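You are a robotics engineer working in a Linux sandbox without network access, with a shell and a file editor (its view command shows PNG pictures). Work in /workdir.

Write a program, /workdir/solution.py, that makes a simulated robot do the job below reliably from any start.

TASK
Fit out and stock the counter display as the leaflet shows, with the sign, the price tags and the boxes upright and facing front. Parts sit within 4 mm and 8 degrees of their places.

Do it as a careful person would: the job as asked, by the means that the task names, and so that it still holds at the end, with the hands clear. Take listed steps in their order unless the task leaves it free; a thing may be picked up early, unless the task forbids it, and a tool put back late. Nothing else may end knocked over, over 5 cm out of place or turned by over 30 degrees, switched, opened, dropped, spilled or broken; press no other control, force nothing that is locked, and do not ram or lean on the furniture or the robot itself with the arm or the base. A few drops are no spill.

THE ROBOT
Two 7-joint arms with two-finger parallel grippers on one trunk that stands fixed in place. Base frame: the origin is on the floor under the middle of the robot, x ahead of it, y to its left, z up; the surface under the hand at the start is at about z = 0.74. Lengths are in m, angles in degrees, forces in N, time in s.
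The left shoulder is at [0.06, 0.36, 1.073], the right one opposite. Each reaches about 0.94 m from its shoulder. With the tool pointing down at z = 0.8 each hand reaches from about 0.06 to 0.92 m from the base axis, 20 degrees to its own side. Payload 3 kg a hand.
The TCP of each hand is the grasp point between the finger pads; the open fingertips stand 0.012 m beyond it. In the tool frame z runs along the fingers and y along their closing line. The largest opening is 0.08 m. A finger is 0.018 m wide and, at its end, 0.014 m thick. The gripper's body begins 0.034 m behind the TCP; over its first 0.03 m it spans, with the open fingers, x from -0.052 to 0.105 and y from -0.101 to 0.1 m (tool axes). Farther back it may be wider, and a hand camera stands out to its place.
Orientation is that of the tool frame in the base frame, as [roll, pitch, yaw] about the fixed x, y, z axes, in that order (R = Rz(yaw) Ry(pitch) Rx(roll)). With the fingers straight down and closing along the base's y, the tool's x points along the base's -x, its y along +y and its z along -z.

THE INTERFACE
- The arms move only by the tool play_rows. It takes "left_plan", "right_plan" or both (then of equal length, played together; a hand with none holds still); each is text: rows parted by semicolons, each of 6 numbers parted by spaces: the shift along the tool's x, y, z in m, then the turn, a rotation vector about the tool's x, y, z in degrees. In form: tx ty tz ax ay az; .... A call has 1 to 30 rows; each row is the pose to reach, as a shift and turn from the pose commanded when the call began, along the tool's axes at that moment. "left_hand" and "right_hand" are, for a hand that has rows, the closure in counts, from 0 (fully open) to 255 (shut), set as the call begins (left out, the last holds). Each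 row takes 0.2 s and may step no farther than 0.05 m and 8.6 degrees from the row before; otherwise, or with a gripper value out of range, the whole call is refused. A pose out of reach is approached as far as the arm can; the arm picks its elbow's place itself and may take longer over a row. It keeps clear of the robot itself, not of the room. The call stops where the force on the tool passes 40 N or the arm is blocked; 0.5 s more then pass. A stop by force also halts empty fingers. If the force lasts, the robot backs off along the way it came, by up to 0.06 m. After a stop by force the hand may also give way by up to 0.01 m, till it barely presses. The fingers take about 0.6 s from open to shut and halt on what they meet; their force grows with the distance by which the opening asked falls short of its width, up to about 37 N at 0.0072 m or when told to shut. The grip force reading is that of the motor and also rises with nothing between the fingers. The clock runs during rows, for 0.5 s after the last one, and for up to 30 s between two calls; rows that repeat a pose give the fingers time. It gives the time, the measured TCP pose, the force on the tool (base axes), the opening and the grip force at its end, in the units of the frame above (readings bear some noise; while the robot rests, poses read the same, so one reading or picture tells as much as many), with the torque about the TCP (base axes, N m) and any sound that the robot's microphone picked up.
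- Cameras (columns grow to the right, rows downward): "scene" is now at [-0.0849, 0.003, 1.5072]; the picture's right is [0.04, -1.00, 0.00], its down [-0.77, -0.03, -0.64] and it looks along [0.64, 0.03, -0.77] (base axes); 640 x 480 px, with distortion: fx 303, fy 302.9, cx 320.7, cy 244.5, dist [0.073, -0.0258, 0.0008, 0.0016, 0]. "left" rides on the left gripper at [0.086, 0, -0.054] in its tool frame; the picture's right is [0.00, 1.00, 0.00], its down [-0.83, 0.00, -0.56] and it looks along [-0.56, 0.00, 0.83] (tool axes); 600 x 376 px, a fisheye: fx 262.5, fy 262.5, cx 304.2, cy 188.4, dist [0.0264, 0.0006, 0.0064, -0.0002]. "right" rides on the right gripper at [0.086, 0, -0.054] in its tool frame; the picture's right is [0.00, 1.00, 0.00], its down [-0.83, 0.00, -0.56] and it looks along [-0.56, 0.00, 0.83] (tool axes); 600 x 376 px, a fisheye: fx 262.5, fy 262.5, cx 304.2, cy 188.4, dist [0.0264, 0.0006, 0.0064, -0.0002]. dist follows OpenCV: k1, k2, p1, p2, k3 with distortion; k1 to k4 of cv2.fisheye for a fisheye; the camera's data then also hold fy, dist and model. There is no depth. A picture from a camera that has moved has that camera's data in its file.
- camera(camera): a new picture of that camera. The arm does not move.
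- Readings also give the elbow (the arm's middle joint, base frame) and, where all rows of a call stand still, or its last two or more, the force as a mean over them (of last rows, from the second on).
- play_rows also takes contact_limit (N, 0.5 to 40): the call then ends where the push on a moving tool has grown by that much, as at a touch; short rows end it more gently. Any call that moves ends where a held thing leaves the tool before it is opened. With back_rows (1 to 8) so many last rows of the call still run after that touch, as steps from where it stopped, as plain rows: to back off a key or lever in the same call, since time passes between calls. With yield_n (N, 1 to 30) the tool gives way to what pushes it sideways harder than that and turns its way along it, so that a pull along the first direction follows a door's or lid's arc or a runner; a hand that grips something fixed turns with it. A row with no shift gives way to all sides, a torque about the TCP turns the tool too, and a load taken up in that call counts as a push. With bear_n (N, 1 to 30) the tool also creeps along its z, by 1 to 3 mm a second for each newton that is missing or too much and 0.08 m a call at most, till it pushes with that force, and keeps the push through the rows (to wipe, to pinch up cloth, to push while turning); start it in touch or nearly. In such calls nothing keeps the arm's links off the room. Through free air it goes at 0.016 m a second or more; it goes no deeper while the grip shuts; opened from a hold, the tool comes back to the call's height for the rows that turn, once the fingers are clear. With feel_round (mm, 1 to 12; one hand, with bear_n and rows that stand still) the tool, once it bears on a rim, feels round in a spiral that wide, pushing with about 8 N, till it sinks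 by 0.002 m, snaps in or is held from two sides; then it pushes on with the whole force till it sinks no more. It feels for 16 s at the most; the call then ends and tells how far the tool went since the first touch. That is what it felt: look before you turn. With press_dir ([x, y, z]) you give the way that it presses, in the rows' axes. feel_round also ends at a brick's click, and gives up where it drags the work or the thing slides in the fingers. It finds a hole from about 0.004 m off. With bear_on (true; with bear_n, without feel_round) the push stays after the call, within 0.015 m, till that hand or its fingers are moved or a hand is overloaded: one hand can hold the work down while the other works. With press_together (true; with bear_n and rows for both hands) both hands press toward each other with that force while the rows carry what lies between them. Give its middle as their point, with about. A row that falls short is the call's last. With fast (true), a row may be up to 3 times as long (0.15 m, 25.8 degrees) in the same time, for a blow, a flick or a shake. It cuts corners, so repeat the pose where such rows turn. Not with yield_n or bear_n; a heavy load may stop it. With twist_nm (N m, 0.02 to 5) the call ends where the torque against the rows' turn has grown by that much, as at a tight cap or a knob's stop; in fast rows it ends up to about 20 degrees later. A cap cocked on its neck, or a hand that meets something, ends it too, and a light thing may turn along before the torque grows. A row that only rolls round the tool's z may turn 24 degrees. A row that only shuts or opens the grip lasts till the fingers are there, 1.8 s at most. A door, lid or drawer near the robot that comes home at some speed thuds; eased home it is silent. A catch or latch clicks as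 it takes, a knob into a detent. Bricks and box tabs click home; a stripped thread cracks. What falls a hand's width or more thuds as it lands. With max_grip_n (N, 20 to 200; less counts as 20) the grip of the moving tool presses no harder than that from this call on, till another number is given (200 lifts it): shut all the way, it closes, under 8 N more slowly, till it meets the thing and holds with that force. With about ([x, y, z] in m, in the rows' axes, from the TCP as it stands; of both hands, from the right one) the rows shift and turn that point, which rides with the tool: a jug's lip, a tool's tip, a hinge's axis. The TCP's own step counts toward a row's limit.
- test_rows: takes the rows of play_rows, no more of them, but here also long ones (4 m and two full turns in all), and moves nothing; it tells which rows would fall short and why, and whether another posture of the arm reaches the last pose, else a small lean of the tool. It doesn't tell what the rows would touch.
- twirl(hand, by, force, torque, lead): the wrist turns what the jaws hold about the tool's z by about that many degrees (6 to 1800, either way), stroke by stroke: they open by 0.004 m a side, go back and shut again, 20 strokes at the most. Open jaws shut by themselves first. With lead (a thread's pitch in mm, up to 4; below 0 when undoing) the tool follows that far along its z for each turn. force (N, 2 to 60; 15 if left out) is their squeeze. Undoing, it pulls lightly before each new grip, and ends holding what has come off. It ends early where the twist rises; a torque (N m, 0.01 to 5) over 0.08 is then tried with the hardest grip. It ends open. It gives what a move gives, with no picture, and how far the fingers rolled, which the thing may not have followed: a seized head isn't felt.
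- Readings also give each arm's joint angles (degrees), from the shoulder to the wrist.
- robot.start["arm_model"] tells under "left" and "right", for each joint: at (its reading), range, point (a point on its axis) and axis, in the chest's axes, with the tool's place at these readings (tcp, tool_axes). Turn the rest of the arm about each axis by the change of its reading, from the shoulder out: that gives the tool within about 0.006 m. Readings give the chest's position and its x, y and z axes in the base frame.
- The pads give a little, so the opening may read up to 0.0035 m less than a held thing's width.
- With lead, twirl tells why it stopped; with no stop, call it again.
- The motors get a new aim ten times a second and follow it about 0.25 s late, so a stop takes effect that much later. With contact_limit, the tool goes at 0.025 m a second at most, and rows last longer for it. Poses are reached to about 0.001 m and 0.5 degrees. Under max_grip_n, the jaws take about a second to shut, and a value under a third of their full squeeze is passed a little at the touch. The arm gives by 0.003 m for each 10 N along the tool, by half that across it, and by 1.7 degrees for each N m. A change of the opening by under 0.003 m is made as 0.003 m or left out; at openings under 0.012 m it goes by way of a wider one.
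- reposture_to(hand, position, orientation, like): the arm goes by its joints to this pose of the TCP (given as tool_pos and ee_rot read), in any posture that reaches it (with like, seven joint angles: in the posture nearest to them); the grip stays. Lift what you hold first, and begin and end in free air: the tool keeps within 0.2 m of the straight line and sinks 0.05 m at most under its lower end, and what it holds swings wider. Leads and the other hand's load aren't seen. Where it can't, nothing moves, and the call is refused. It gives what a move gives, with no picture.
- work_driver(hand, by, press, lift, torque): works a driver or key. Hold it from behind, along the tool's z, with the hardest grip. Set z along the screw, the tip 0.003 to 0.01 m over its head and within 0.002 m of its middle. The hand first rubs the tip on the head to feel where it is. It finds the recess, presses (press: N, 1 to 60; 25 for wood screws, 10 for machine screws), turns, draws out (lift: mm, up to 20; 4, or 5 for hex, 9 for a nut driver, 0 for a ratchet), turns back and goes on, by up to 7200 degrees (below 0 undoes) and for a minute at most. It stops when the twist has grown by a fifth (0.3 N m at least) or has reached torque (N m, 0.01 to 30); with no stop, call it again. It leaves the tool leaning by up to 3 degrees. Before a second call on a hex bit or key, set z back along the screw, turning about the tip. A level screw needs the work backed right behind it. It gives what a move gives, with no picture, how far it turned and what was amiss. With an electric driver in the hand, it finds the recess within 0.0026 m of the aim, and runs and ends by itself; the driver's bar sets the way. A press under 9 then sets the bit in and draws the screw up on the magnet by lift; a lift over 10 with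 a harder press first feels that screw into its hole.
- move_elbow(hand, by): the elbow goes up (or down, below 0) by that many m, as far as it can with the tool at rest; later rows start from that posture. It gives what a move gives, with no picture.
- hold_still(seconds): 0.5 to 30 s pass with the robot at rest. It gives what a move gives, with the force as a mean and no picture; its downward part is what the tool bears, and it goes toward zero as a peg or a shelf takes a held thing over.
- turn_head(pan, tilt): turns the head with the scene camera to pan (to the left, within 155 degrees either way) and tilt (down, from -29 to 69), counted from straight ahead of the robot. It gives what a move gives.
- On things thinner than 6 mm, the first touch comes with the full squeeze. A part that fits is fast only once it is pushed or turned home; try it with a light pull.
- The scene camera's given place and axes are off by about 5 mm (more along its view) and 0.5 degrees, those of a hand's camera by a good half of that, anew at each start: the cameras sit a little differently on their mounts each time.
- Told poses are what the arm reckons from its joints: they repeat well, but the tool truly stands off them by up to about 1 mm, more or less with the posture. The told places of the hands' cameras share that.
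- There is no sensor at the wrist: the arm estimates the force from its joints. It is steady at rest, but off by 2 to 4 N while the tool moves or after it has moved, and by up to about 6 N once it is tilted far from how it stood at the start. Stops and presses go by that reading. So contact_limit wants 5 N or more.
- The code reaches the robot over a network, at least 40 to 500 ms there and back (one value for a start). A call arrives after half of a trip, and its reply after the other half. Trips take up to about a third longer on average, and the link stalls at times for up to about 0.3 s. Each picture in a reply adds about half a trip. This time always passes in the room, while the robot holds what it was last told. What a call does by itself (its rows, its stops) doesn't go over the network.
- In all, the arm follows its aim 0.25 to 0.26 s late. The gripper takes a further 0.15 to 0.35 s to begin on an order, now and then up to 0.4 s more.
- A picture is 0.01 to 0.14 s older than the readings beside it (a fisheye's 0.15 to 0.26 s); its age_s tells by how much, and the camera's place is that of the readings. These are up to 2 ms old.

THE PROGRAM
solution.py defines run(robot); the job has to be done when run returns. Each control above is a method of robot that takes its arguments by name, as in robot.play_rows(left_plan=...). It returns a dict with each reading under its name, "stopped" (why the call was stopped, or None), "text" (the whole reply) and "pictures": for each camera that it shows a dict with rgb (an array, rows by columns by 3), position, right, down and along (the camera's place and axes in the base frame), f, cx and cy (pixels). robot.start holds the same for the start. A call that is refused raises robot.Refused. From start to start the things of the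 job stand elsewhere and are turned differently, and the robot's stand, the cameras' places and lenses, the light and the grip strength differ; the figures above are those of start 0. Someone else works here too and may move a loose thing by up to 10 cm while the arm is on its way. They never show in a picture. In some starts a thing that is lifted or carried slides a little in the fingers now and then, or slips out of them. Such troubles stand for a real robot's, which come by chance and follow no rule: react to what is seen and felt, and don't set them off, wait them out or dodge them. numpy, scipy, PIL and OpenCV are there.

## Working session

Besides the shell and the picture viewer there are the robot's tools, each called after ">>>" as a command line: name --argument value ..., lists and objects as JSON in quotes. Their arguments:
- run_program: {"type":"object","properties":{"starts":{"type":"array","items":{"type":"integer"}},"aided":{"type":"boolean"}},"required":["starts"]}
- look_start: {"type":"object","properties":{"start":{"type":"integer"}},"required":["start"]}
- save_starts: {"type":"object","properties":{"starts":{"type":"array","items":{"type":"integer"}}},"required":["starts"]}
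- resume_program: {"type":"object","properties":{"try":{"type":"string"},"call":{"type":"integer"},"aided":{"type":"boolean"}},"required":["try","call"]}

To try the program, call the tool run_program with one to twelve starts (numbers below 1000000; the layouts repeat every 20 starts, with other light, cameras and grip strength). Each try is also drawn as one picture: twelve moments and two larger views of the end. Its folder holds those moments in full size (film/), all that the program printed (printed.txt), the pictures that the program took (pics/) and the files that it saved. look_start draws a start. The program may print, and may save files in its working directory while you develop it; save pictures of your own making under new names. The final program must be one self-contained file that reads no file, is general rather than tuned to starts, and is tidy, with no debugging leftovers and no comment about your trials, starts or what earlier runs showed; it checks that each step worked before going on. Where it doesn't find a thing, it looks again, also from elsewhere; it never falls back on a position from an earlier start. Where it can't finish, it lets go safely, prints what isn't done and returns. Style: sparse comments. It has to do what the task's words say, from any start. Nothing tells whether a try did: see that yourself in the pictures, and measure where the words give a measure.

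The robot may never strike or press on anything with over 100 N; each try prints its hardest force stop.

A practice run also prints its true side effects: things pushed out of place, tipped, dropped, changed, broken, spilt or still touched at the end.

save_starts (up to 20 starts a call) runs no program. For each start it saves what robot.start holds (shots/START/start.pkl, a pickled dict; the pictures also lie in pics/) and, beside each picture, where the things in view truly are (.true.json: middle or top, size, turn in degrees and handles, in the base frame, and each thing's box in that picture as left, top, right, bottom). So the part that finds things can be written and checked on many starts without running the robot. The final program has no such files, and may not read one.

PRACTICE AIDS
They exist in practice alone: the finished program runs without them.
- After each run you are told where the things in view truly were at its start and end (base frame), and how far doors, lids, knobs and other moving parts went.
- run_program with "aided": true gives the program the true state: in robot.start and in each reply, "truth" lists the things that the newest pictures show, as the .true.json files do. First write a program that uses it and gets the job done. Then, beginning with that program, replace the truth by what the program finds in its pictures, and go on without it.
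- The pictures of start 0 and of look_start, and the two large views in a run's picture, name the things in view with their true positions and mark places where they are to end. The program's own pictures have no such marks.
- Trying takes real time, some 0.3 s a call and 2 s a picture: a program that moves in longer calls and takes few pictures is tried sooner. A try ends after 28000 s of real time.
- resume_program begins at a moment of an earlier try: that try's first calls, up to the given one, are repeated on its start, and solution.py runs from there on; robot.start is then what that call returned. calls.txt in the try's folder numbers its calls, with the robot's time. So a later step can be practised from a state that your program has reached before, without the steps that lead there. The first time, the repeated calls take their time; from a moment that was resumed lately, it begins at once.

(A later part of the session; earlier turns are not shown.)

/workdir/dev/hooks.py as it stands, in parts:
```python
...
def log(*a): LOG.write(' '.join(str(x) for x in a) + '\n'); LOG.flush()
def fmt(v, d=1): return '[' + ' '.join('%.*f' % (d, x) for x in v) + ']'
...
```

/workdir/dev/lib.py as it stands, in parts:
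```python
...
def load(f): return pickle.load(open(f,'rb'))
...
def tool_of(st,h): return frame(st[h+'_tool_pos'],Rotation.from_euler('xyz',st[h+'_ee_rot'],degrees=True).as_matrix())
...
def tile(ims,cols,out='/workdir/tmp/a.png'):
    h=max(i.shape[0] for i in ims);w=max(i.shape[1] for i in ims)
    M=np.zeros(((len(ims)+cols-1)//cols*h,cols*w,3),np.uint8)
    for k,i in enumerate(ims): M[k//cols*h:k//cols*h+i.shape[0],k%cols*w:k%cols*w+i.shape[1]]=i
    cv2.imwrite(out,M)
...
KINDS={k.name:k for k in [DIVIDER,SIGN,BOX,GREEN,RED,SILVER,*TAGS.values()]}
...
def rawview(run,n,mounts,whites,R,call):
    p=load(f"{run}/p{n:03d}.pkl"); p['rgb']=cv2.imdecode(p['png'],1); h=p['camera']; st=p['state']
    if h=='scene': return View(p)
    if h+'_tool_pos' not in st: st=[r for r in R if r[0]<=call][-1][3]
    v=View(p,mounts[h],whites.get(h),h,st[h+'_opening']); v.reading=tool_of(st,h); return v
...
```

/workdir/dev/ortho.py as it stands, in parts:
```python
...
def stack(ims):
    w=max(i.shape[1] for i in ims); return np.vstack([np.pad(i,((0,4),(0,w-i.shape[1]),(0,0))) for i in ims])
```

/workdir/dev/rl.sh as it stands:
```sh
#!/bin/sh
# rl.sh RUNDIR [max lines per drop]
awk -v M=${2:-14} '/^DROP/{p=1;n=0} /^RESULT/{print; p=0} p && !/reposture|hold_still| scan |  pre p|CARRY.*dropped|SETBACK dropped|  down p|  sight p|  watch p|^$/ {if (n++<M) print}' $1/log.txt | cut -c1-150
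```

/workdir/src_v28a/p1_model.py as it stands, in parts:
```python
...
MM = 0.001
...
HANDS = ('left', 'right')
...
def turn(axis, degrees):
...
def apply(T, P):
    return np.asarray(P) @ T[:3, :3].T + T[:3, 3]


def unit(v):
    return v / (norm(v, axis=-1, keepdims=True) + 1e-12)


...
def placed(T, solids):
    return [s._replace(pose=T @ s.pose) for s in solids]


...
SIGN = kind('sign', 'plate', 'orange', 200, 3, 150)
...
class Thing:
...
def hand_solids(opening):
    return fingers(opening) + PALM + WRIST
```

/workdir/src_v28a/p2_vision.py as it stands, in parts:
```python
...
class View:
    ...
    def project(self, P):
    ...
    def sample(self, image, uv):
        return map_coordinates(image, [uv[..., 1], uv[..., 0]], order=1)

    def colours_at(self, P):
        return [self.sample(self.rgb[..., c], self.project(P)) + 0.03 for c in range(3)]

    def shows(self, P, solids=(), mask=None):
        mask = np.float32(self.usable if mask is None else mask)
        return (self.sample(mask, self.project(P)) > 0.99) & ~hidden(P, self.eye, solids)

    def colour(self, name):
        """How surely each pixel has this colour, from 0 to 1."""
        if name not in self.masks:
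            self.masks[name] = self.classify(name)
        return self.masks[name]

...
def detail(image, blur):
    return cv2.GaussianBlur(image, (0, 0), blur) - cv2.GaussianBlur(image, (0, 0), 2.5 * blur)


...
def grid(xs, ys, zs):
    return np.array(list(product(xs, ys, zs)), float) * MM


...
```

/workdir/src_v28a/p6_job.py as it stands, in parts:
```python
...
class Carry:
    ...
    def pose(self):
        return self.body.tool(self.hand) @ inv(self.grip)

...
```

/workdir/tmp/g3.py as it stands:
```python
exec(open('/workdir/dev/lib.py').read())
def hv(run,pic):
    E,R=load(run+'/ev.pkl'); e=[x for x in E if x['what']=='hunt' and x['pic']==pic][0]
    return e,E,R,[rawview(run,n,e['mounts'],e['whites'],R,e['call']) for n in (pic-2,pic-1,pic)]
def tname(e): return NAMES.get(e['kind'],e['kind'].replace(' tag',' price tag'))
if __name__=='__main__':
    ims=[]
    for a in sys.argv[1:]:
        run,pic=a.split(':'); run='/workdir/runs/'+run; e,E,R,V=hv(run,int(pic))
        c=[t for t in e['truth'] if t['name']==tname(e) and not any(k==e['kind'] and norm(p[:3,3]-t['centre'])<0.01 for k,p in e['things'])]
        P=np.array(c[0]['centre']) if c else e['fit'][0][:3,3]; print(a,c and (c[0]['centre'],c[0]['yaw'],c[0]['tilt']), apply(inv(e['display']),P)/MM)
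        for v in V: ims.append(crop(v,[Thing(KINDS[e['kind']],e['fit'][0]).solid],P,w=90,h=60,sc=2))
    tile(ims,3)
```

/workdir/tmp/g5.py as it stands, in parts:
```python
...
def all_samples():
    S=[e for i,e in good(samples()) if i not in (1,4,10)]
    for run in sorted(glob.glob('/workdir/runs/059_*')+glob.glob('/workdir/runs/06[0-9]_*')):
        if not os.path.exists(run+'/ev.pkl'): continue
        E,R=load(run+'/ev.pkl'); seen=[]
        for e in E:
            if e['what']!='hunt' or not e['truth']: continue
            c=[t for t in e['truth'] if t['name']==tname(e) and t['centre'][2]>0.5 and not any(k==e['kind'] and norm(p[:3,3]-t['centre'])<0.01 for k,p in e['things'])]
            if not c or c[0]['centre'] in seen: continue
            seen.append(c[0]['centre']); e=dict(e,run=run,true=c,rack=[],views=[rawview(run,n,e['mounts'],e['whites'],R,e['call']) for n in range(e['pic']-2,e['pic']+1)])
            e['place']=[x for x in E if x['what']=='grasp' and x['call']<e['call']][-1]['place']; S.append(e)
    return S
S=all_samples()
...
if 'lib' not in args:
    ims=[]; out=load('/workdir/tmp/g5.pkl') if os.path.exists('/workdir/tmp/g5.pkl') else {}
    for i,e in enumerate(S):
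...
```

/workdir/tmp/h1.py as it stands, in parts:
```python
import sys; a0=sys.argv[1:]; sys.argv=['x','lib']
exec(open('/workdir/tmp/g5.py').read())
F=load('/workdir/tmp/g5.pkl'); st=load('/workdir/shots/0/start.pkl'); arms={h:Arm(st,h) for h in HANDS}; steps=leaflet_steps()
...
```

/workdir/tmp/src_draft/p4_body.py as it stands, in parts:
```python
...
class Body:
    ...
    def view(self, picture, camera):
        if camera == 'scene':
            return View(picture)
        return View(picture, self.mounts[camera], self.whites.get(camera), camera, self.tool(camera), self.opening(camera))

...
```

View /workdir/runs/060_start20/film.png

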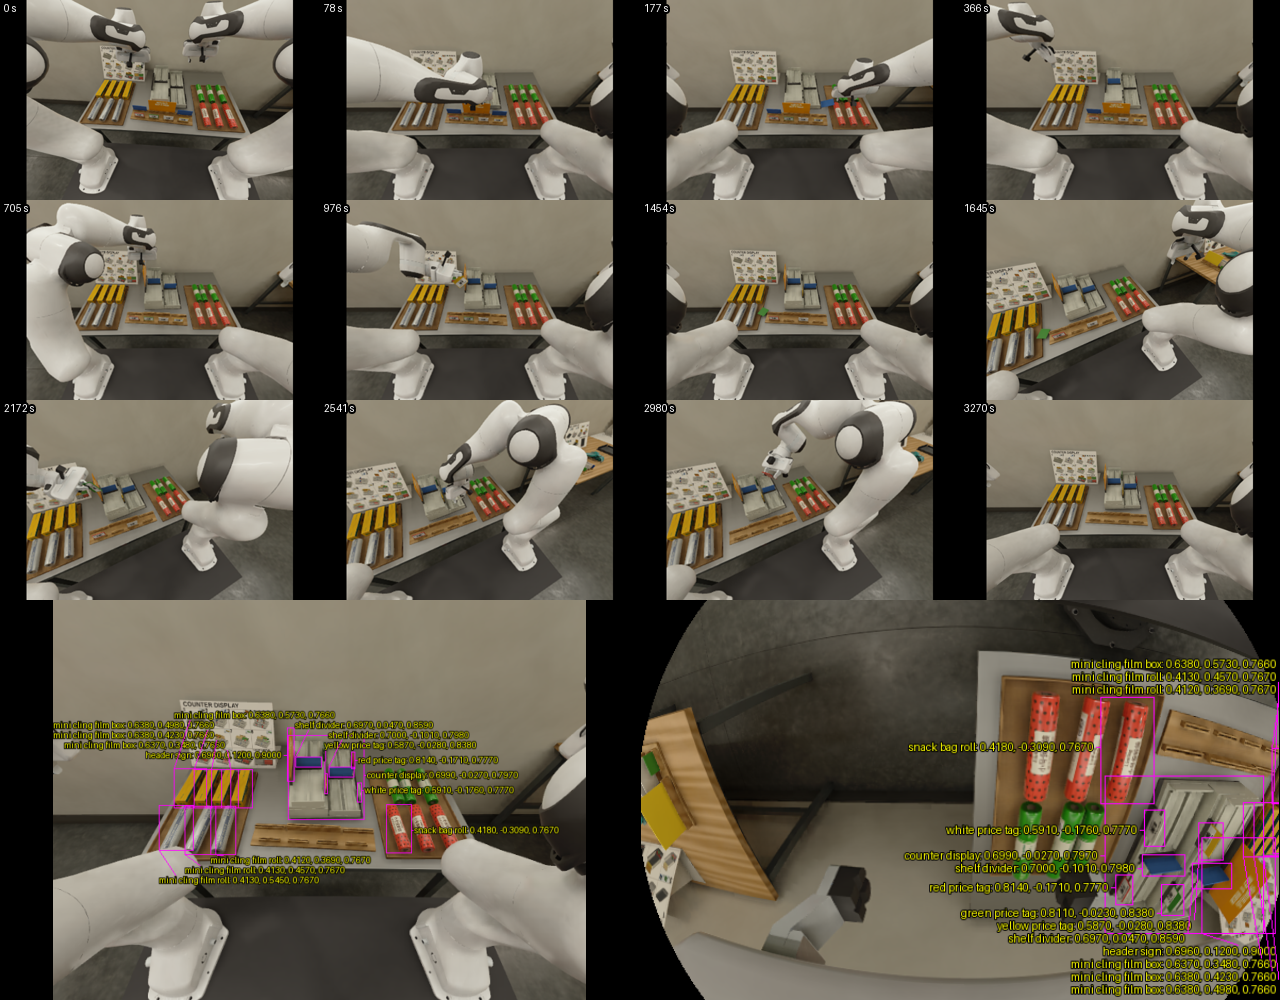

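```bash
cd /workdir; sed -n 1,200p dev/hooks.py | cut -c1-220; sed -n 1,80p dev/lib.py | cut -c1-200
```

```text
# ================= dev hooks
import pickle, time, traceback
LOG = open('log.txt', 'w'); REC = []; STATE = {'n': 0, 'truth': None, 'pic': None, 'calls': 0}
NAMES = {'sign': 'header sign', 'divider': 'shelf divider', 'box': 'mini cling film box', 'silver roll': 'mini cling film roll', 'red roll': 'snack bag roll'}
def log(*a): LOG.write(' '.join(str(x) for x in a) + '\n'); LOG.flush()
def fmt(v, d=1): return '[' + ' '.join('%.*f' % (d, x) for x in v) + ']'
UN = np.array([MM] * 3 + [DEG] * 3)
def vs_truth(kind, pose):
    name = NAMES.get(kind.name, kind.name.replace(' tag', ' price tag'))
    c = [t for t in STATE['truth'] or [] if t['name'] == name]
    if not c: return ''
    t = min(c, key=lambda t: norm(np.array(t['centre']) - pose[:3, 3])); e = apply(inv(level(pose)), t['centre']) / MM
    if norm(e) > 130: return ''
    return 'true%s y%.0f t%s' % (fmt(e), (t['yaw'] - heading(pose) + 90) % 180 - 90, t['tilt'])
class Spy:
    def __init__(s, r): s.r = r; s.start = r.start; s.Refused = r.Refused; STATE['truth'] = r.start.get('truth')
    def __getattr__(s, name):
        f = getattr(s.r, name)
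        def call(**kw):
            STATE['calls'] += 1
            try: r = f(**kw)
            except s.r.Refused as e: log('REFUSED', name, e); raise
            if r.get('truth'): STATE['truth'] = r['truth']
            if name == 'camera':
                STATE['n'] += 1; p = dict(r['pictures'][kw['camera']]); ok, png = cv2.imencode('.png', p.pop('rgb')); p['png'] = png
                p['state'] = {k: v for k, v in {**(REC[-1][3] if REC else s.start), **r}.items() if k not in ('pictures', 'text', 'arm_model')}; p['camera'] = kw['camera']
                pickle.dump(p, open('p%03d.pkl' % STATE['n'], 'wb'))
            elif name != 'test_rows':
                h = kw.get('hand') or ('left' if 'left_plan' in kw else 'right')
                REC.append((STATE['calls'], name, {k: v for k, v in kw.items()}, {k: v for k, v in r.items() if k != 'pictures'}))
                if name not in ('play_rows', 'turn_head'): log('   #%d' % STATE['calls'], name, h, r.get(h + '_joint angles'))
                if r['stopped'] and 'contact_limit' not in kw: log('   #%d STOP' % STATE['calls'], r['stopped'][:250])
                extra = [l for l in r['text'].split('\n') if 'sound' in l.lower() or 'heard' in l.lower()]
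                if extra: log('   #%d' % STATE['calls'], extra)
            return r
        return call
EV = []
def dev(what, room, *a):
    b = room.body; n = STATE['n']; ev = dict(what=what, pic=n, call=STATE['calls'], mounts=dict(b.mounts), whites=dict(b.whites), display=room.display,
        things=[(t.kind.name, t.pose.copy()) for t in room.things], truth=STATE['truth'])
    for x in a:
        if isinstance(x, Thing): ev['kind'] = x.kind.name; ev['pose'] = x.pose.copy(); ev['index'] = room.things.index(x) if x in room.things else None
        elif isinstance(x, Fit): ev['fit'] = tuple(x)
        elif isinstance(x, np.ndarray) and x.shape == (4, 4): ev['grip'] = x.copy()
    if what == 'measure' and room.on_display(a[1].pose): what = ev['what'] = 'post'
    elif what == 'measure': what = ev['what'] = 'pre'
    EV.append(ev); pre = '  %s p%d #%d' % (what, n, STATE['calls'])
    if what == 'calibrated':
        t = [t for t in STATE['truth'] or [] if t['name'] == 'counter display']
        log(pre, '%.2f' % a[0].support, fmt(a[0].pose[:3, 3] / MM), '%.1f' % heading(a[0].pose), t and (t[0]['centre'], t[0]['yaw']))
    elif what == 'survey': log(pre, len(room.things), '; '.join(t.kind.name[:3] + vs_truth(t.kind, t.pose)[4:-3] for t in room.things))
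    elif what == 'grasp':
        g = a[1]; z = g.grip[:3, 2]; ev['grasp'] = tuple(g._replace(thing=room.things.index(g.thing))); ev['place'] = a[0].name
        log('%s: %s c%.1f s%.0f cam%+d ln%.0f rl%.0f rel%s t=%.0f' % (a[0].name, g.hand[0], g.cost, g.grip[0, 3] / MM, np.sign(g.grip[0, 0]), np.arcsin(z[0]) / DEG, np.arctan2(z[1], -z[2]) / DEG, fmt(offset(room.display 
    elif what in ('pre', 'post', 'again', 'near', 'shown', 'hunt'):
        v, t, f = a; log(pre, 'sup%.2f' % f.support, fmt(offset(t.pose, f.pose) / UN), 'e%.2f' % f.ends, vs_truth(t.kind, f.pose), *['th%.0f n%d' % (np.arctan2(f.pose[2, 1], f.pose[2, 2]) / DEG, f.count)] * bool(t.kind.f
    elif what in ('gripped', 'watch'):
        v, t, g = a[:3]; h = v.hand; T = b.tool(h) @ inv(g)
        if what == 'gripped': STATE['g0'] = g.copy()
        log(pre, 'op%.1f' % (b.opening(h) / MM), 'F' + fmt(b.reading[h + '_ft_force']), vs_truth(t.kind, T), 'd' + fmt(offset(inv(STATE['g0']), inv(g)) / UN))
    elif what == 'slide': log(pre, 'm%.2f' % a[1], fmt((offset(np.eye(4), a[0]) / UN)[[0, 2, 4]]))
    elif what == 'sight': log(pre, 'sup%.2f/%d' % (a[0].support, a[0].count), fmt((offset(room.display, a[0].pose) / UN)[[0, 1, 2, 5]]))
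    elif what == 'down': log(pre, 'short%.1f' % (a[2] / MM), 'F' + fmt(b.reading[a[0] + '_ft_force']), (b.reading['stopped'] or '')[:30], 'q' + fmt(b.reading[a[0] + '_joint angles'], 0))
    elif what == 'note': log(pre, *[x for x in a if isinstance(x, (str, int, float))])
def final(spy):
    if not STATE['truth']: return
    spy.turn_head(pan=0, tilt=50); spy.camera(camera='scene'); TT = STATE['truth']; D = EV[-1]['display'].copy(); worst = []
    td = [t for t in TT if t['name'] == 'counter display']
    if td: D[:2, 3] = td[0]['centre'][:2]
    for p in leaflet_steps():
        name = NAMES.get(p.kind.name, p.kind.name.replace(' tag', ' price tag')); S = D @ p.pose; c = [t for t in TT if t['name'] == name]
        if p.kind == GREEN: continue
        e = min([apply(inv(S), t['centre']) / MM for t in c] or [np.full(3, 99.)], key=norm); worst.append((norm(e), p.name, fmt(e)))
    worst.sort(reverse=True); log('FINAL', sum(w[0] > 30 for w in worst), 'unseen;', '; '.join('%s %s' % w[1:] for w in [w for w in worst if w[0] < 30][:2]))
_run = run
def run(robot):
    t0 = time.time()
    try: spy = Spy(robot); _run(spy); final(spy)
    except Exception: log(traceback.format_exc()); print(traceback.format_exc()[-600:])
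    pickle.dump((EV, REC), open('ev.pkl', 'wb')); log('real %.0f s cpu %.0f' % (time.time() - t0, time.process_time()))
import sys,pickle,glob,time
for f in sorted(glob.glob('/workdir/src/p*.py')): exec(compile(open(f).read(),f,'exec'))
np.set_printoptions(precision=2,suppress=True,linewidth=170)
def load(f): return pickle.load(open(f,'rb'))
def tpose(t): return shift(*t['centre'])@turn('z',t['yaw'])
def tool_of(st,h): return frame(st[h+'_tool_pos'],Rotation.from_euler('xyz',st[h+'_ee_rot'],degrees=True).as_matrix())
def hand_of(name): return 'right' if name in('red','green','dr0','dr1','dr2','rackr') else 'left'
def dview(n,name,mounts=None):
    p=load(f'/workdir/data/{n}/{name}.pkl')
    if name=='scene': return View(p)
    h=hand_of(name); return View(p,mounts[h] if mounts else np.eye(4),None,h,p['state'][h+'_opening'])
KN={'header sign':SIGN,'shelf divider':DIVIDER,'mini cling film box':BOX,'mini cling film roll':SILVER,'snack bag roll':RED,**{c+' price tag':k for c,k in TAGS.items()}}
def truth(n): return load(f'/workdir/data/{n}/start.pkl')['truth']
def tdisp(TT):
    t=[t for t in TT if t['name']=='counter display'][0]; T=tpose(t); T[2,3]=TABLE; return T
def draw(v,solids,blockers=(),sc=2,creases=(0,1,2),flip=True,col=(0,0,255),im=None):
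    if im is None:
        im=(np.clip(v.rgb*(0.6+0.4*v.usable[...,None])*190,0,255)).astype(np.uint8)[:,:,::-1]
        im=cv2.resize(im,None,fx=sc,fy=sc,interpolation=cv2.INTER_CUBIC)
    for s in solids:
        P=outline(s,v.eye,creases)[0]
        if len(P):
            for u in (v.project(P[~hidden(P,v.eye,blockers)])+0.5)*sc-0.5:
                if abs(u).max()<5000: cv2.circle(im,(int(round(u[0])),int(round(u[1]))),1,col,-1)
    return np.ascontiguousarray(im[::-1,::-1]) if flip and v.fisheye else im
def tile(ims,cols,out='/workdir/tmp/a.png'):
    h=max(i.shape[0] for i in ims);w=max(i.shape[1] for i in ims)
    M=np.zeros(((len(ims)+cols-1)//cols*h,cols*w,3),np.uint8)
    for k,i in enumerate(ims): M[k//cols*h:k//cols*h+i.shape[0],k%cols*w:k%cols*w+i.shape[1]]=i
    cv2.imwrite(out,M)
def crop(v,solids,P,w=60,h=40,sc=5,more=()):
    im=draw(v,solids,sc=sc,flip=False); im=draw(v,more,sc=sc,flip=False,col=(0,255,0),im=im); u=v.project(np.array([P]))[0]*sc
    im=np.pad(im,((900,900),(900,900),(0,0))); x,y=int(u[0])+900,int(u[1])+900
    return np.ascontiguousarray(im[y-h*sc:y+h*sc,x-w*sc:x+w*sc][::-1,::-1])
def rview(run,n,ev=None):
    p=load(f'{run}/p{n:03d}.pkl'); p['rgb']=cv2.imdecode(p['png'],1); h=p['camera']
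    if h=='scene': return View(p)
    st=p['state']
    if h+'_tool_pos' not in st: st=[r for r in load(f'{run}/ev.pkl')[1] if r[0]<=ev['call']][-1][3]
    return View(p,ev['mounts'][h] if ev else np.eye(4),ev['whites'].get(h) if ev else None,h,st[h+'_opening'])
KINDS={k.name:k for k in [DIVIDER,SIGN,BOX,GREEN,RED,SILVER,*TAGS.values()]}
def evs(run): return load(f'{run}/ev.pkl')[0]
NAMES = {'sign': 'header sign', 'divider': 'shelf divider', 'box': 'mini cling film box', 'silver roll': 'mini cling film roll', 'red roll': 'snack bag roll'}
def true_of(e,pose,lim=0.02):
    name=NAMES.get(e['kind'],e['kind'].replace(' tag',' price tag'))
    c=[t for t in e['truth'] or [] if t['name']==name and norm(np.array(t['centre'])-pose[:3,3])<lim]
    return c[0] if c else None
def world(e,skip=True):
    ths=[Thing(KINDS[k],p) for i,(k,p) in enumerate(e['things']) if not(skip and i==e.get('index'))]
    return placed(e['display'],DISPLAY)+[t.solid for t in ths]
RUNS=sorted(glob.glob('/workdir/runs/01[01]_*'))
import os
def rawview(run,n,mounts,whites,R,call):
    p=load(f"{run}/p{n:03d}.pkl"); p['rgb']=cv2.imdecode(p['png'],1); h=p['camera']; st=p['state']
    if h=='scene': return View(p)
    if h+'_tool_pos' not in st: st=[r for r in R if r[0]<=call][-1][3]
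    v=View(p,mounts[h],whites.get(h),h,st[h+'_opening']); v.reading=tool_of(st,h); return v
def recal(run,E,R):
    if not os.path.exists(run+'/recal.pkl'):
        e=E[0]; vs=[rawview(run,n,{h:np.eye(4) for h in HANDS},e['whites'],R,3) for n in range(2,8)]
        f,m=calibrate(vs,e['fit'][0],[Thing(KINDS[k],p).solid for k,p in e['things']]); pickle.dump((f.pose,m),open(run+'/recal.pkl','wb'))
    return load(run+'/recal.pkl')
def each(whats,form=None,runs=None):
    for run in runs or RUNS:
        E,R=load(run+'/ev.pkl'); old=run.split('/')[-1]<'012'
        if old: disp,mounts=recal(run,E,R)
        for e in E:
            if e['what'] in whats and (form is None or KINDS[e['kind']].form in form):
                if old: e['mounts'],e['display']=mounts,disp
                e['run']=run; e['R']=R; e['E']=E
                yield e,rawview(run,e['pic'],e['mounts'],e['whites'],R,e['call'])
```

```bash
cd /workdir; dev/rl.sh runs/060_start25 22
```

```text
DROP 1 #90
  post p23 #100 sup0.10 [-3.5 0.0 0.0 0.0 0.0 -0.7] e0.22 true[-14.0 42.7 -21.7] y1 t90
  again p24 #102 sup0.14 [-4.4 4.7 0.0 0.0 -0.0 0.2] e0.16 true[-12.5 38.2 -21.6] y0 t90
  hunt p27 #109 sup0.99 [-17.7 42.8 -19.8 87.9 0.5 0.1] e1.00 true[0.7 0.1 -1.8] y-0 t90 th88 n297
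lower divider: l c23.6 s46 cam+1 ln-0 rl-90 relPINCH ax2 [46 10 -0] [-0.00 -1.00 0.04] t=224
  again p32 #131 sup0.87 [-0.5 0.6 -0.3 0.4 0.0 0.1] e0.94 true[1.2 -0.2 -2.4] y-0 t90 th88 n299
  near p33 #138 sup0.89 [-1.4 -1.7 -0.5 0.0 0.0 0.8] e0.73 true[2.6 -0.6 -0.7] y-0 t90 th88 n166
  note p33 #139 PINCH [0.7 -0.1 -1.1 -0.1 -0.1 -0.1] [0.4 2.6 2.3]
   #140 STOP stopped in row 1 (left hand): the force on the tool passed its limit at 43 N (the readings are from after the stop); the commanded pose i
  gripped p34 #141 op22.8 F[0.3 -0.6 1.5] true[6.0 -11.3 0.8] y6 t89 d[0.0 -0.0 0.0 0.0 0.0 -0.0]
  note p34 #141 CARRY <run_path>.Setback: the fingers missed it
  note p34 #148 SETBACK the fingers missed it
  again p39 #161 sup0.99 [1.5 -1.9 3.1 3.0 3.6 0.3] e0.99 true[0.4 -0.7 -1.6] y0 t90 th90 n336
lower divider: r c22.6 s44 cam+1 ln2 rl-90 relPINCH ax2 [44 9 -0] [0.03 -1.00 -0.00] t=344
  again p42 #179 sup0.94 [-0.5 0.3 -0.2 -0.0 0.0 0.4] e0.92 true[0.9 -0.9 -2.0] y0 t90 th90 n317
  near p43 #187 sup0.91 [-2.3 -2.2 -0.3 0.0 0.0 0.8] e0.79 true[3.2 -1.2 0.3] y0 t90 th90 n175
  note p43 #188 PINCH [-0.0 0.0 1.8 -0.0 -0.2 -0.2] [-2.1 0.7 1.8]
  gripped p44 #190 op66.8 F[-2.0 0.7 1.8] true[0.8 -1.0 -2.0] y-1 t90 d[0.0 0.0 0.0 0.0 0.0 -0.0]
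  shown p46 #196 sup1.00 [-1.2 1.2 0.2 -2.4 -0.6 -0.3] e1.00 true[0.5 -0.6 -0.7] y1 t140 th7 n75
  note p46 #197 RELAY left c9.4 [-13 0 20] [0.32 0.00 -0.95] False
  shown p48 #202 sup1.00 [0.6 -0.6 -0.5 2.8 -0.8 0.8] e1.00 true[0.2 -0.2 -0.4] y0 t138 th42 n143
  note p48 #207 TAKER [0.2 -0.5 -0.5 -0.2 0.0 0.4] 0.0034 [0.9 1.0 3.1] [0.0 -0.7 0.6]
RESULT lower divider True #238
DROP 2 #295
  post p65 #301 sup0.54 [-4.1 -3.6 -0.0 0.0 -0.0 0.2] e0.18 true[-1.6 -71.2 -62.8] y-0 t90
  again p66 #303 sup0.54 [1.1 -3.4 -0.0 -0.0 -0.0 0.3] e0.18 true[-6.9 -71.4 -62.8] y-0 t90
  hunt p69 #310 sup0.98 [-5.3 -74.3 -60.7 -87.5 0.6 0.9] e0.96 true[-0.1 -0.5 -2.2] y-0 t90 th-88 n216
yellow tag: r c13.1 s-0 cam+1 ln0 rl104 relPINCH ax0 [-0 -9 -24] [0.02 0.97 0.24] t=669
  again p72 #317 sup0.98 [-0.3 -0.7 -0.2 -2.4 -0.1 -1.2] e0.96 true[0.1 -0.2 -2.9] y-0 t90 th-90 n238
  near p73 #327 sup1.00 [0.3 2.7 0.1 0.0 0.0 0.3] e1.00 true[-0.2 -0.3 -0.1] y-0 t90 th-90 n140
  note p73 #328 PINCH [0.4 1.1 2.4 0.4 0.1 0.1] [-2.9 -0.7 3.2]
  gripped p74 #330 op70.8 F[-2.1 0.4 1.4] true[1.1 -0.2 -1.8] y-0 t90 d[0.0 0.0 0.0 -0.0 -0.0 0.0]
  shown p76 #336 sup1.00 [0.2 -0.7 -1.5 1.9 -0.2 -0.0] e1.00 true[-0.6 0.4 -0.2] y-2 t146 th179 n62
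  note p76 #337 RELAY left c7.1 [-2 0 9] [-0.02 0.00 -1.00] False
  shown p78 #344 sup0.99 [0.6 -0.2 0.8 -1.7 -0.2 1.8] e1.00 true[-1.0 0.2 0.4] y-0 t42 th-40 n144
  note p78 #349 TAKER [-0.2 0.1 0.0 0.2 -0.2 -0.1] 0.0024 [0.4 -1.9 1.0] [0.1 -1.5 1.9]
  shown p79 #357 sup1.00 [-1.0 0.0 0.8 0.0 0.4 0.0] e1.00 true[0.9 -0.3 0.1] y-0 t1 th-0 n57
  note p80 #359 RELAY right c16.4 [25 0 14] [0.20 0.00 -0.98] False
  shown p82 #365 sup0.96 [-0.6 -0.2 -0.5 -0.0 -0.2 0.1] e1.00 true[-0.4 0.5 -1.2] y0 t81 th-121 n113
  note p82 #370 TAKER [-0.0 0.2 -0.2 0.1 -0.2 0.3] 0.0024 [2.1 -1.1 -0.6] [-0.9 -1.7 3.0]
  shown p83 #377 sup0.97 [1.2 -0.0 1.0 -0.0 -0.3 -0.0] e0.94 true[-0.8 0.2 0.2] y-0 t169 th-0 n33
  note p84 #379 RELAY right c2.0 [24 0 13] [0.19 0.00 -0.98] True
  post p87 #398 sup0.97 [2.3 -0.9 -0.1 -0.0 -0.1 -0.2] e0.95 true[1.8 1.3 0.3] y0 t180
  note p87 #398 off [1.7 -0.8 -0.1 -0.0 -0.1 -0.2] true[3.5 0.5 0.2] y0 t180
RESULT yellow tag True #398
DROP 1 #416
  hunt p93 #445 sup0.97 [-91.8 -39.3 -176.8 57.9 -1.4 0.9] e1.00 true[0.0 0.4 -1.5] y-1 t59 th58 n144
  again p98 #480 sup0.97 [-0.2 -0.5 -0.5 0.3 -0.2 -1.1] e1.00 true[0.2 0.2 -0.8] y-0 t59 th58 n193
green tag: l c11.5 s10 cam-1 ln-24 rl0 relPINCH ax1 [10 0 25] [-0.35 -0.47 -0.81] t=1087
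  again p101 #498 sup0.96 [-0.2 0.7 1.0 -0.0 0.1 0.4] e0.95 true[0.4 0.7 -1.9] y-0 t59 th58 n181
  near p102 #504 sup0.99 [-1.2 -0.4 -0.0 0.0 -0.0 -0.3] e1.00 true[1.6 0.9 -1.5] y-0 t59 th58 n74
  note p102 #505 PINCH [0.3 0.3 2.7 -0.3 -0.1 0.3] [1.9 -0.1 -0.8]
  gripped p103 #507 op9.0 F[3.5 0.3 11.9] true[1.4 -2.2 -2.8] y2 t54 d[0.0 -0.0 0.0 -0.0 -0.0 0.0]
  shown p104 #511 sup0.97 [-1.0 0.0 1.8 -0.0 4.4 -0.0] e0.97 true[0.6 -0.0 -0.4] y-0 t23 th-20 n61
  shown p106 #517 sup0.98 [-0.7 -0.0 0.7 -0.0 -0.2 0.0] e1.00 true[1.3 -0.2 0.3] y-0 t52 th151 n62
  note p107 #519 RELAY right c11.0 [19 0 12] [0.04 0.00 -1.00] False
  shown p109 #524 sup0.96 [0.2 -0.2 -0.3 0.2 -0.6 0.0] e0.60 true[0.2 -0.4 -0.7] y-2 t99 th-57 n149
  note p109 #529 TAKER [-0.2 0.1 0.2 0.0 -0.0 -0.2] 0.0024 [-0.3 -1.7 0.3] [0.9 -1.0 0.8]
  shown p110 #536 sup0.93 [0.2 -0.0 0.2 -0.0 0.1 0.0] e0.80 true[0.4 0.4 -0.1] y0 t177 th-0 n26
  note p111 #538 RELAY right c1.2 [18 0 12] [0.05 0.00 -1.00] True
  post p114 #558 sup0.87 [0.1 0.7 -0.0 0.0 -0.1 0.3] e0.77 true[2.5 -0.1 0.2] y-0 t180
  note p114 #558 off [-0.1 0.6 -0.0 -0.0 -0.1 0.3] true[2.4 0.6 0.2] y0 t180
RESULT green tag True #558
DROP 1 #587
  post p120 #593 sup0.16 [-0.9 -2.3 -0.0 0.0 -0.0 0.2] e0.13 
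  again p121 #595 sup0.60 [-1.1 4.5 -0.0 -0.0 -0.0 0.3] e0.12 
  hunt p124 #602 sup0.86 [126.9 -16.9 -20.5 -63.6 -2.2 5.0] e0.95 true[0.4 0.5 -2.1] y-0 t62 th-64 n143
  again p126 #606 sup0.60 [2.2 -9.4 -0.1 0.0 0.1 2.0] e0.75 true[0.5 -1.0 0.1] y0 t0
white tag: r c34.9 s-0 cam-1 ln0 rl81 relPINCH ax0 [-0 -7 -6] [0.01 0.99 -0.16] t=1389
  again p129 #624 sup0.82 [0.1 -0.7 -0.7 -4.0 -0.2 -1.4] e0.78 true[0.2 1.4 -2.4] y0 t62 th-68 n168
white tag: r c30.7 s-0 cam-1 ln0 rl85 relPINCH ax0 [-0 -9 -6] [0.00 1.00 -0.09] t=1456
  again p132 #642 sup0.82 [-0.1 0.7 0.1 2.6 -0.1 -1.0] e0.85 true[0.2 1.1 -1.8] y1 t62 th-65 n165
  near p133 #652 sup1.00 [0.3 1.5 0.1 0.0 0.0 0.9] e1.00 true[-0.1 0.4 -0.5] y0 t62 th-65 n69
  note p133 #653 PINCH [0.6 0.3 3.1 0.2 0.4 0.0] [-2.0 -0.1 0.3]
  gripped p134 #655 op70.8 F[-1.9 -0.1 0.4] true[0.4 1.1 -1.8] y1 t62 d[0.0 0.0 0.0 0.0 0.0 0.0]
  shown p136 #661 sup0.81 [-0.8 -3.7 0.6 4.0 0.5 2.0] e0.93 true[1.0 3.0 -0.4] y-0 t50 th-1 n68
  note p136 #662 RELAY left c24.5 [22 -0 -21] [-0.57 0.00 0.82] False
  shown p138 #669 sup0.69 [-0.9 2.2 -1.2 -0.5 0.6 -0.3] e1.00 true[1.0 -0.1 -0.1] y1 t138 th-140 n35
  note p138 #674 TAKER [-0.0 0.3 -0.3 0.1 0.1 0.1] 0.0024 [-1.1 0.0 0.8] [-0.5 0.4 0.8]
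  shown p139 #683 sup0.81 [0.9 0.0 0.8 -0.0 -0.9 -0.0] e0.83 true[-0.6 1.0 0.8] y0 t146 th180 n46
  note p140 #685 RELAY right c10.2 [-9 0 13] [0.09 0.00 -1.00] False
  shown p142 #692 sup0.91 [0.1 0.4 -0.2 -0.4 0.2 -0.1] e0.60 true[0.3 -0.6 -0.7] y0 t71 th55 n86
  note p142 #697 TAKER [0.5 0.1 -0.3 0.1 0.2 -0.1] 0.0024 [-0.7 -1.3 0.3] [0.4 -1.7 3.2]
  shown p143 #704 sup0.97 [-2.1 0.0 -0.1 0.0 -0.0 0.0] e1.00 true[-0.5 0.8 -1.5] y0 t5 th0 n28
  note p144 #706 RELAY right c0.9 [-7 -0 13] [0.09 -0.00 -1.00] True
RESULT white tag True #727
DROP 2 #749
  post p151 #759 sup0.56 [3.7 1.4 0.0 0.0 -0.0 0.0] e0.23 true[0.4 -25.0 -4.7] y-0 t70
  again p152 #761 sup0.53 [0.5 1.4 0.0 0.0 -0.0 0.1] e0.16 true[3.6 -25.0 -4.6] y-0 t70
  hunt p155 #772 sup0.96 [3.5 -24.8 -2.7 70.1 -0.3 1.0] e1.00 true[0.6 1.2 -1.9] y-1 t70 th70 n219
red tag: r c16.1 s0 cam-1 ln-0 rl-95 relPINCH ax0 [0 10 -9] [-0.00 -1.00 0.09] t=1818
  again p158 #786 sup0.97 [0.0 -0.4 -0.3 0.2 -0.0 -0.0] e0.98 true[0.6 1.1 -1.4] y-1 t70 th70 n248
  near p159 #795 sup0.83 [-0.8 -0.9 0.2 -0.0 0.0 -0.3] e0.97 true[1.3 1.5 -0.6] y-0 t70 th70 n88
  note p159 #796 PINCH [-0.3 -0.2 2.2 0.3 0.1 0.1] [-0.1 1.5 0.8]
  gripped p160 #798 op70.8 F[-0.1 1.4 0.9] true[0.9 0.9 -1.4] y-1 t70 d[-0.0 0.0 0.0 -0.0 -0.0 -0.0]
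  shown p162 #804 sup0.97 [-0.1 0.5 -1.6 -0.2 0.3 -0.4] e1.00 true[0.1 -1.2 0.1] y-1 t145 th175 n63
  note p162 #805 RELAY left c9.9 [4 0 19] [-0.05 0.00 -1.00] False
  shown p164 #812 sup0.98 [1.0 1.7 0.5 0.0 0.4 0.2] e1.00 true[-1.3 -0.1 -1.2] y-0 t43 th34 n118
  note p164 #817 TAKER [-0.1 -0.5 0.1 0.2 -0.2 0.1] 0.0024 [-0.1 -2.4 1.5] [1.0 0.2 0.6]
  shown p165 #824 sup1.00 [-1.9 0.0 0.4 0.0 -0.3 0.0] e1.00 true[0.0 -1.0 0.0] y-0 t3 th0 n58
  note p166 #826 RELAY right c13.9 [6 0 21] [-0.21 0.00 -0.98] False
  shown p168 #831 sup0.93 [-1.3 -0.0 -0.9 -0.3 -0.3 0.0] e0.80 true[0.4 -0.8 0.3] y1 t77 th131 n105
  note p168 #836 TAKER [-0.2 -0.3 -0.1 -0.3 0.2 0.1] 0.0024 [0.9 -1.2 1.7] [1.9 -3.3 0.9]
  shown p169 #846 sup1.00 [0.1 -0.0 1.6 -0.0 0.1 -0.0] e1.00 true[0.2 -0.3 -0.7] y-0 t168 th-0 n34
  note p170 #848 RELAY right c2.1 [6 0 19] [-0.20 0.00 -0.98] True
  post p173 #871 sup1.00 [1.4 -0.8 0.0 0.0 0.0 0.2] e1.00 true[2.3 2.2 -0.6] y-0 t180
  note p173 #871 off [1.1 -0.8 0.0 0.0 0.0 0.1] true[3.4 1.4 -0.6] y-0 t180
RESULT red tag True #871
```

```bash
cd /workdir; cat > tmp/h3.py <<'E'
exec(open('/workdir/dev/lib.py').read())
ims=[]; D=[]
for run in sorted(glob.glob('/workdir/runs/060_*'))+sorted(glob.glob('/workdir/runs/059_*')):
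    E,R=load(run+'/ev.pkl')
    for e in E:
        if e['what'] not in('shown','hunt') or 'tag' not in e['kind'] or e['fit'][1]<0.75: continue
        kind=KINDS[e['kind']]; pose=e['fit'][0]
        for n in ([e['pic']-2,e['pic']-1,e['pic']] if e['what']=='hunt' else [e['pic']-1,e['pic']]):
            v=rawview(run,n,e['mounts'],e['whites'],R,e['call'])
            if not v.fisheye: continue
            if e['what']=='shown' and norm(apply(inv(v.tool),pose[:3,3]))>0.4: continue
            eye=apply(inv(pose),v.eye)
            if abs(eye[1])<0.3*norm(eye): continue
            T=pose if eye[1]<0 else pose@turn('z',180)
            xs,zs=np.linspace(-40,40,120),np.linspace(33,-33,100)
            P=apply(T,np.array([[x,-1.5,z] for z in zs for x in xs])*MM)
            im=np.stack(v.colours_at(P),-1).reshape(100,120,3)
            if kind.colour!='white' and v.sample(v.colour('white'),v.project(P)).reshape(100,120)[30:70,30:90].mean()<0.15: continue
            im=np.ascontiguousarray((np.clip(im*190,0,255)).astype(np.uint8)[:,:,::-1])
            cv2.putText(im,str(len(ims)),(1,10),0,0.4,(255,0,255),1); ims.append(im); D.append((run,n,e['call'],e['kind'],T,e['what'],e['mounts'],e['whites']))
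pickle.dump(D,open('/workdir/tmp/h3.pkl','wb')); print(len(ims)); tile(ims[:96],12)
E
python3 tmp/h3.py
```

```text
138
```

View /workdir/tmp/a.png

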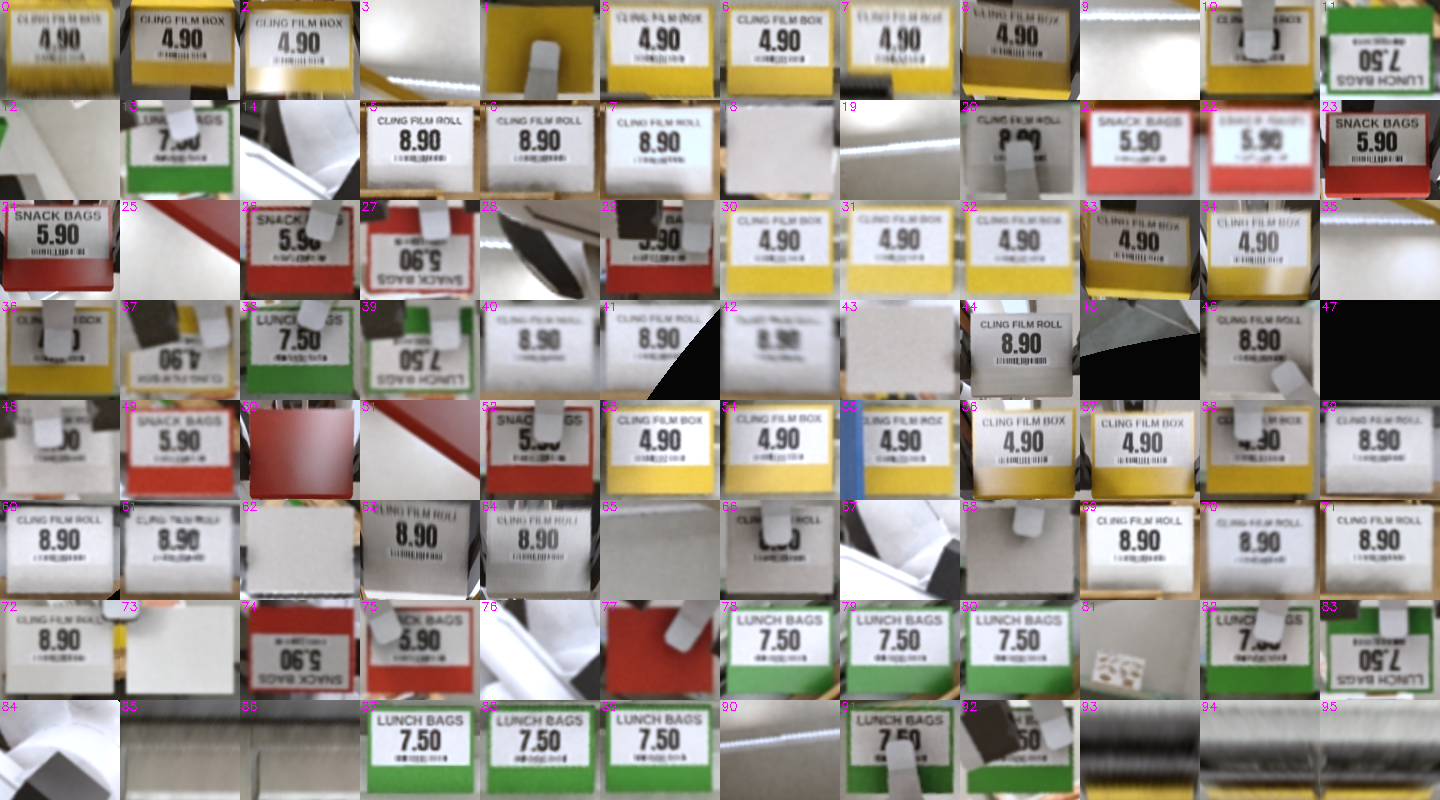

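```bash
cd /workdir; cat > tmp/h4.py <<'E'
exec(open('/workdir/dev/lib.py').read())
D=load('/workdir/tmp/h3.pkl'); RR={}
def band(view, plate, blockers, low, high):
    a, b, c = np.array(plate.kind.half) / MM
    eye = apply(inv(plate.pose), view.eye)
    face = apply(plate.pose, grid(np.linspace(-0.7, 0.7, 40) * a, [np.sign(eye[1]) * b], np.linspace(low, high, 20) * c))
    vis=view.shows(face, blockers)
    red, green, blue = (layer.reshape(40, -1) for layer in view.colours_at(face))
    d=abs(detail(np.log(red + green + (3 if plate.kind == SIGN else 1) * blue), 0.8)).ravel()[vis]
    return (vis.mean(), d.mean(), np.median(d), np.percentile(d,70)) if vis.sum()>5 else (0,0,0,0)
for i,(run,n,call,k,T,what,m,w) in enumerate(D[:96]):
    if i in (3,9,12,14,19,25,28,35,45,47,51,67,76,81,84,85,86,90,93,94,95): continue
    if run not in RR: RR[run]=load(run+'/ev.pkl')[1]
    v=rawview(run,n,m,w,RR[run],call); st=load(f'{run}/p{n:03d}.pkl')['state']
    bl=[s for h in HANDS if h!=v.hand for s in placed(tool_of(st,h),hand_solids(st[h+'_opening']))]
    th=Thing(KINDS[k],T); a,b=band(v,th,bl,0.5,0.82),band(v,th,bl,-0.82,-0.5)
    print(i,'INV ' if i in (11,27,37,39,74,83) else 'back' if i in (4,18,43,50,62,65,68,73,77) else '    ','vis %.1f %.1f  mean %.0f %.0f  med %.0f %.0f'%(a[0],b[0],a[1]*1e3,b[1]*1e3,a[2]*1e3,b[2]*1e3),end='\n' if i%2 else ' | ')
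E
python3 tmp/h4.py
```

```text
0      vis 1.0 1.0  mean 31 14  med 23 11 | 1      vis 1.0 1.0  mean 55 11  med 40 4
2      vis 1.0 1.0  mean 38 7  med 31 6 | 4 back vis 1.0 0.6  mean 4 39  med 3 20 | 5      vis 1.0 1.0  mean 44 3  med 35 2
6      vis 1.0 1.0  mean 39 2  med 32 2 | 7      vis 1.0 1.0  mean 29 17  med 21 6
8      vis 1.0 1.0  mean 59 6  med 35 3 | 10      vis 0.6 1.0  mean 56 4  med 39 3 | 11 INV  vis 1.0 1.0  mean 3 44  med 3 36
13      vis 0.3 1.0  mean 64 4  med 50 3
15      vis 1.0 1.0  mean 45 8  med 37 5
16      vis 1.0 1.0  mean 38 10  med 29 5 | 17      vis 1.0 1.0  mean 28 7  med 20 4
18 back vis 1.0 1.0  mean 2 1  med 1 1 | 20      vis 1.0 0.6  mean 50 25  med 41 19 | 21      vis 1.0 1.0  mean 27 2  med 21 2
22      vis 1.0 1.0  mean 18 3  med 15 2 | 23      vis 1.0 1.0  mean 77 5  med 61 4
24      vis 1.0 1.0  mean 83 6  med 61 5 | 26      vis 0.6 1.0  mean 75 4  med 60 4 | 27 INV  vis 0.3 1.0  mean 69 42  med 36 36
29      vis 0.2 1.0  mean 85 4  med 62 4
30      vis 1.0 1.0  mean 24 3  med 19 3 | 31      vis 1.0 1.0  mean 24 3  med 19 2
32      vis 1.0 1.0  mean 23 3  med 20 3 | 33      vis 1.0 1.0  mean 40 4  med 32 3
34      vis 1.0 1.0  mean 24 9  med 19 7 | 36      vis 0.6 1.0  mean 57 4  med 41 3 | 37 INV  vis 0.1 0.9  mean 75 26  med 80 22
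38      vis 0.6 1.0  mean 64 4  med 54 3 | 39 INV  vis 0.2 1.0  mean 92 32  med 87 29
40      vis 1.0 1.0  mean 20 5  med 17 4 | 41      vis 1.0 0.4  mean 27 14  med 22 4
42      vis 1.0 1.0  mean 19 4  med 16 3 | 43 back vis 1.0 1.0  mean 2 2  med 2 2
44      vis 1.0 1.0  mean 46 4  med 31 3 | 46      vis 1.0 0.7  mean 42 8  med 37 3 | 48      vis 0.3 1.0  mean 48 4  med 38 3 | 49      vis 1.0 1.0  mean 30 5  med 24 4
50 back vis 1.0 1.0  mean 4 9  med 4 7 | 52      vis 0.7 1.0  mean 70 4  med 59 3 | 53      vis 1.0 1.0  mean 36 2  med 31 2
54      vis 1.0 1.0  mean 36 3  med 30 2 | 55      vis 1.0 1.0  mean 33 4  med 29 3
56      vis 1.0 1.0  mean 29 4  med 22 3 | 57      vis 1.0 1.0  mean 35 6  med 28 4
58      vis 0.7 1.0  mean 50 3  med 33 3 | 59      vis 1.0 1.0  mean 27 3  med 22 2
60      vis 1.0 1.0  mean 32 4  med 27 3 | 61      vis 1.0 1.0  mean 36 3  med 30 2
62 back vis 1.0 1.0  mean 2 2  med 1 2 | 63      vis 1.0 0.9  mean 64 4  med 32 3
64      vis 1.0 1.0  mean 23 4  med 17 3 | 65 back vis 1.0 1.0  mean 5 2  med 3 2
66      vis 0.7 1.0  mean 53 3  med 39 2 | 68 back vis 0.3 1.0  mean 40 2  med 29 2 | 69      vis 1.0 1.0  mean 34 7  med 26 5
70      vis 1.0 1.0  mean 25 5  med 20 4 | 71      vis 1.0 1.0  mean 32 8  med 26 6
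72      vis 1.0 1.0  mean 31 1  med 26 1 | 73 back vis 1.0 1.0  mean 3 1  med 2 1
74 INV  vis 1.0 1.0  mean 5 42  med 4 36 | 75      vis 0.8 1.0  mean 51 4  med 40 4
77 back vis 0.3 1.0  mean 67 4  med 30 4
78      vis 1.0 1.0  mean 38 7  med 32 4 | 79      vis 1.0 1.0  mean 38 7  med 32 3
80      vis 1.0 1.0  mean 37 6  med 32 3 | 82      vis 0.6 1.0  mean 61 3  med 50 3 | 83 INV  vis 0.2 1.0  mean 138 44  med 139 38
87      vis 1.0 1.0  mean 52 5  med 46 4
88      vis 1.0 1.0  mean 47 5  med 40 4 | 89      vis 1.0 1.0  mean 44 3  med 37 2
91      vis 1.0 0.6  mean 61 70  med 48 32
92      vis 0.1 0.4  mean 71 4  med 55 3 | 
```

```bash
cd /workdir; sed -i "s/^    th=Thing(KINDS\[k\],T); a,b/    bl=[s._replace(half=s.half+0.005) for s in bl]\n    if i not in (4,10,13,20,26,27,29,36,37,38,39,46,48,52,58,66,68,75,77,82,83,91,92): continue\n    th=Thing(KINDS[k],T); a,b/" tmp/h4.py; python3 tmp/h4.py; echo; cat > tmp/h5.py <<'E'
import sys; sys.argv=['x','lib']
exec(open('/workdir/tmp/g5.py').read()); F=load('/workdir/tmp/g5.pkl'); e=S[23]; pose=F[23][0]; ims=[]
src=open('/workdir/tmp/h4.py').read(); exec(src[src.index('def band'):src.index('for i,(run')])
for v in e['views']:
    eye=apply(inv(pose),v.eye); T=pose if eye[1]<0 else pose@turn('z',180)
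    xs,zs=np.linspace(-105,105,210),np.linspace(80,-80,160); P=apply(T,np.array([[x,-1.5,z] for z in zs for x in xs])*MM)
    ims.append(np.ascontiguousarray((np.clip(np.stack(v.colours_at(P),-1).reshape(160,210,3)*190,0,255)).astype(np.uint8)[:,:,::-1]))
    print(fmt(unit(eye),2),[fmt(band(v,Thing(SIGN,T),[],*z),3) for z in ((0.5,0.82),(0.1,0.5),(-0.82,-0.5))])
for run in sorted(glob.glob('/workdir/runs/060_*'))[:5]:
    E,R=load(run+'/ev.pkl')
    for x in E:
        if x['what'] in('post','pre') and x['kind']=='sign':
            v=rawview(run,x['pic'],x['mounts'],x['whites'],R,x['call']); pose=x['fit'][0]; eye=apply(inv(pose),v.eye); T=pose if eye[1]<0 else pose@turn('z',180)
            P=apply(T,np.array([[x,-1.5,z] for z in zs for x in xs])*MM)
            ims.append(np.ascontiguousarray((np.clip(np.stack(v.colours_at(P),-1).reshape(160,210,3)*190,0,255)).astype(np.uint8)[:,:,::-1]))
tile(ims,5)
E
python3 tmp/h5.py
```

```text
4 back vis 1.0 0.4  mean 4 13  med 3 13 | 10      vis 0.4 1.0  mean 45 4  med 36 3 | 13      vis 0.1 1.0  mean 48 4  med 46 3
20      vis 1.0 0.4  mean 50 14  med 41 12 | 26      vis 0.5 1.0  mean 69 4  med 56 4 | 27 INV  vis 0.2 1.0  mean 13 42  med 7 36
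29      vis 0.0 1.0  mean 66 4  med 58 4
36      vis 0.4 1.0  mean 48 4  med 40 3 | 37 INV  vis 0.0 0.9  mean 0 26  med 0 22
38      vis 0.4 1.0  mean 56 4  med 50 3 | 39 INV  vis 0.1 1.0  mean 38 32  med 36 29
46      vis 1.0 0.5  mean 42 3  med 37 2 | 48      vis 0.1 1.0  mean 49 4  med 35 3 | 52      vis 0.4 1.0  mean 58 4  med 53 3 | 58      vis 0.5 1.0  mean 39 3  med 29 3 | 66      vis 0.4 1.0  mean 42 3  med 36 2 | 68 back vis 0.1 1.0  mean 13 2  med 11 2 | 75      vis 0.7 1.0  mean 46 4  med 38 4
77 back vis 0.2 1.0  mean 16 4  med 8 4
82      vis 0.4 1.0  mean 52 3  med 46 3 | 83 INV  vis 0.1 1.0  mean 32 44  med 29 38
91      vis 1.0 0.4  mean 61 21  med 48 17
92      vis 0.0 0.4  mean 0 4  med 0 3 | 
[-0.09 -0.50 0.86] ['[0.976 0.096 0.077 0.134]', '[1.000 0.056 0.021 0.073]', '[1.000 0.045 0.029 0.053]']
[0.33 -0.40 0.85] ['[0.988 0.092 0.079 0.128]', '[1.000 0.059 0.027 0.074]', '[1.000 0.043 0.031 0.052]']
[-0.18 -0.49 0.85] ['[0.931 0.100 0.087 0.141]', '[1.000 0.056 0.025 0.070]', '[1.000 0.049 0.034 0.059]']
```

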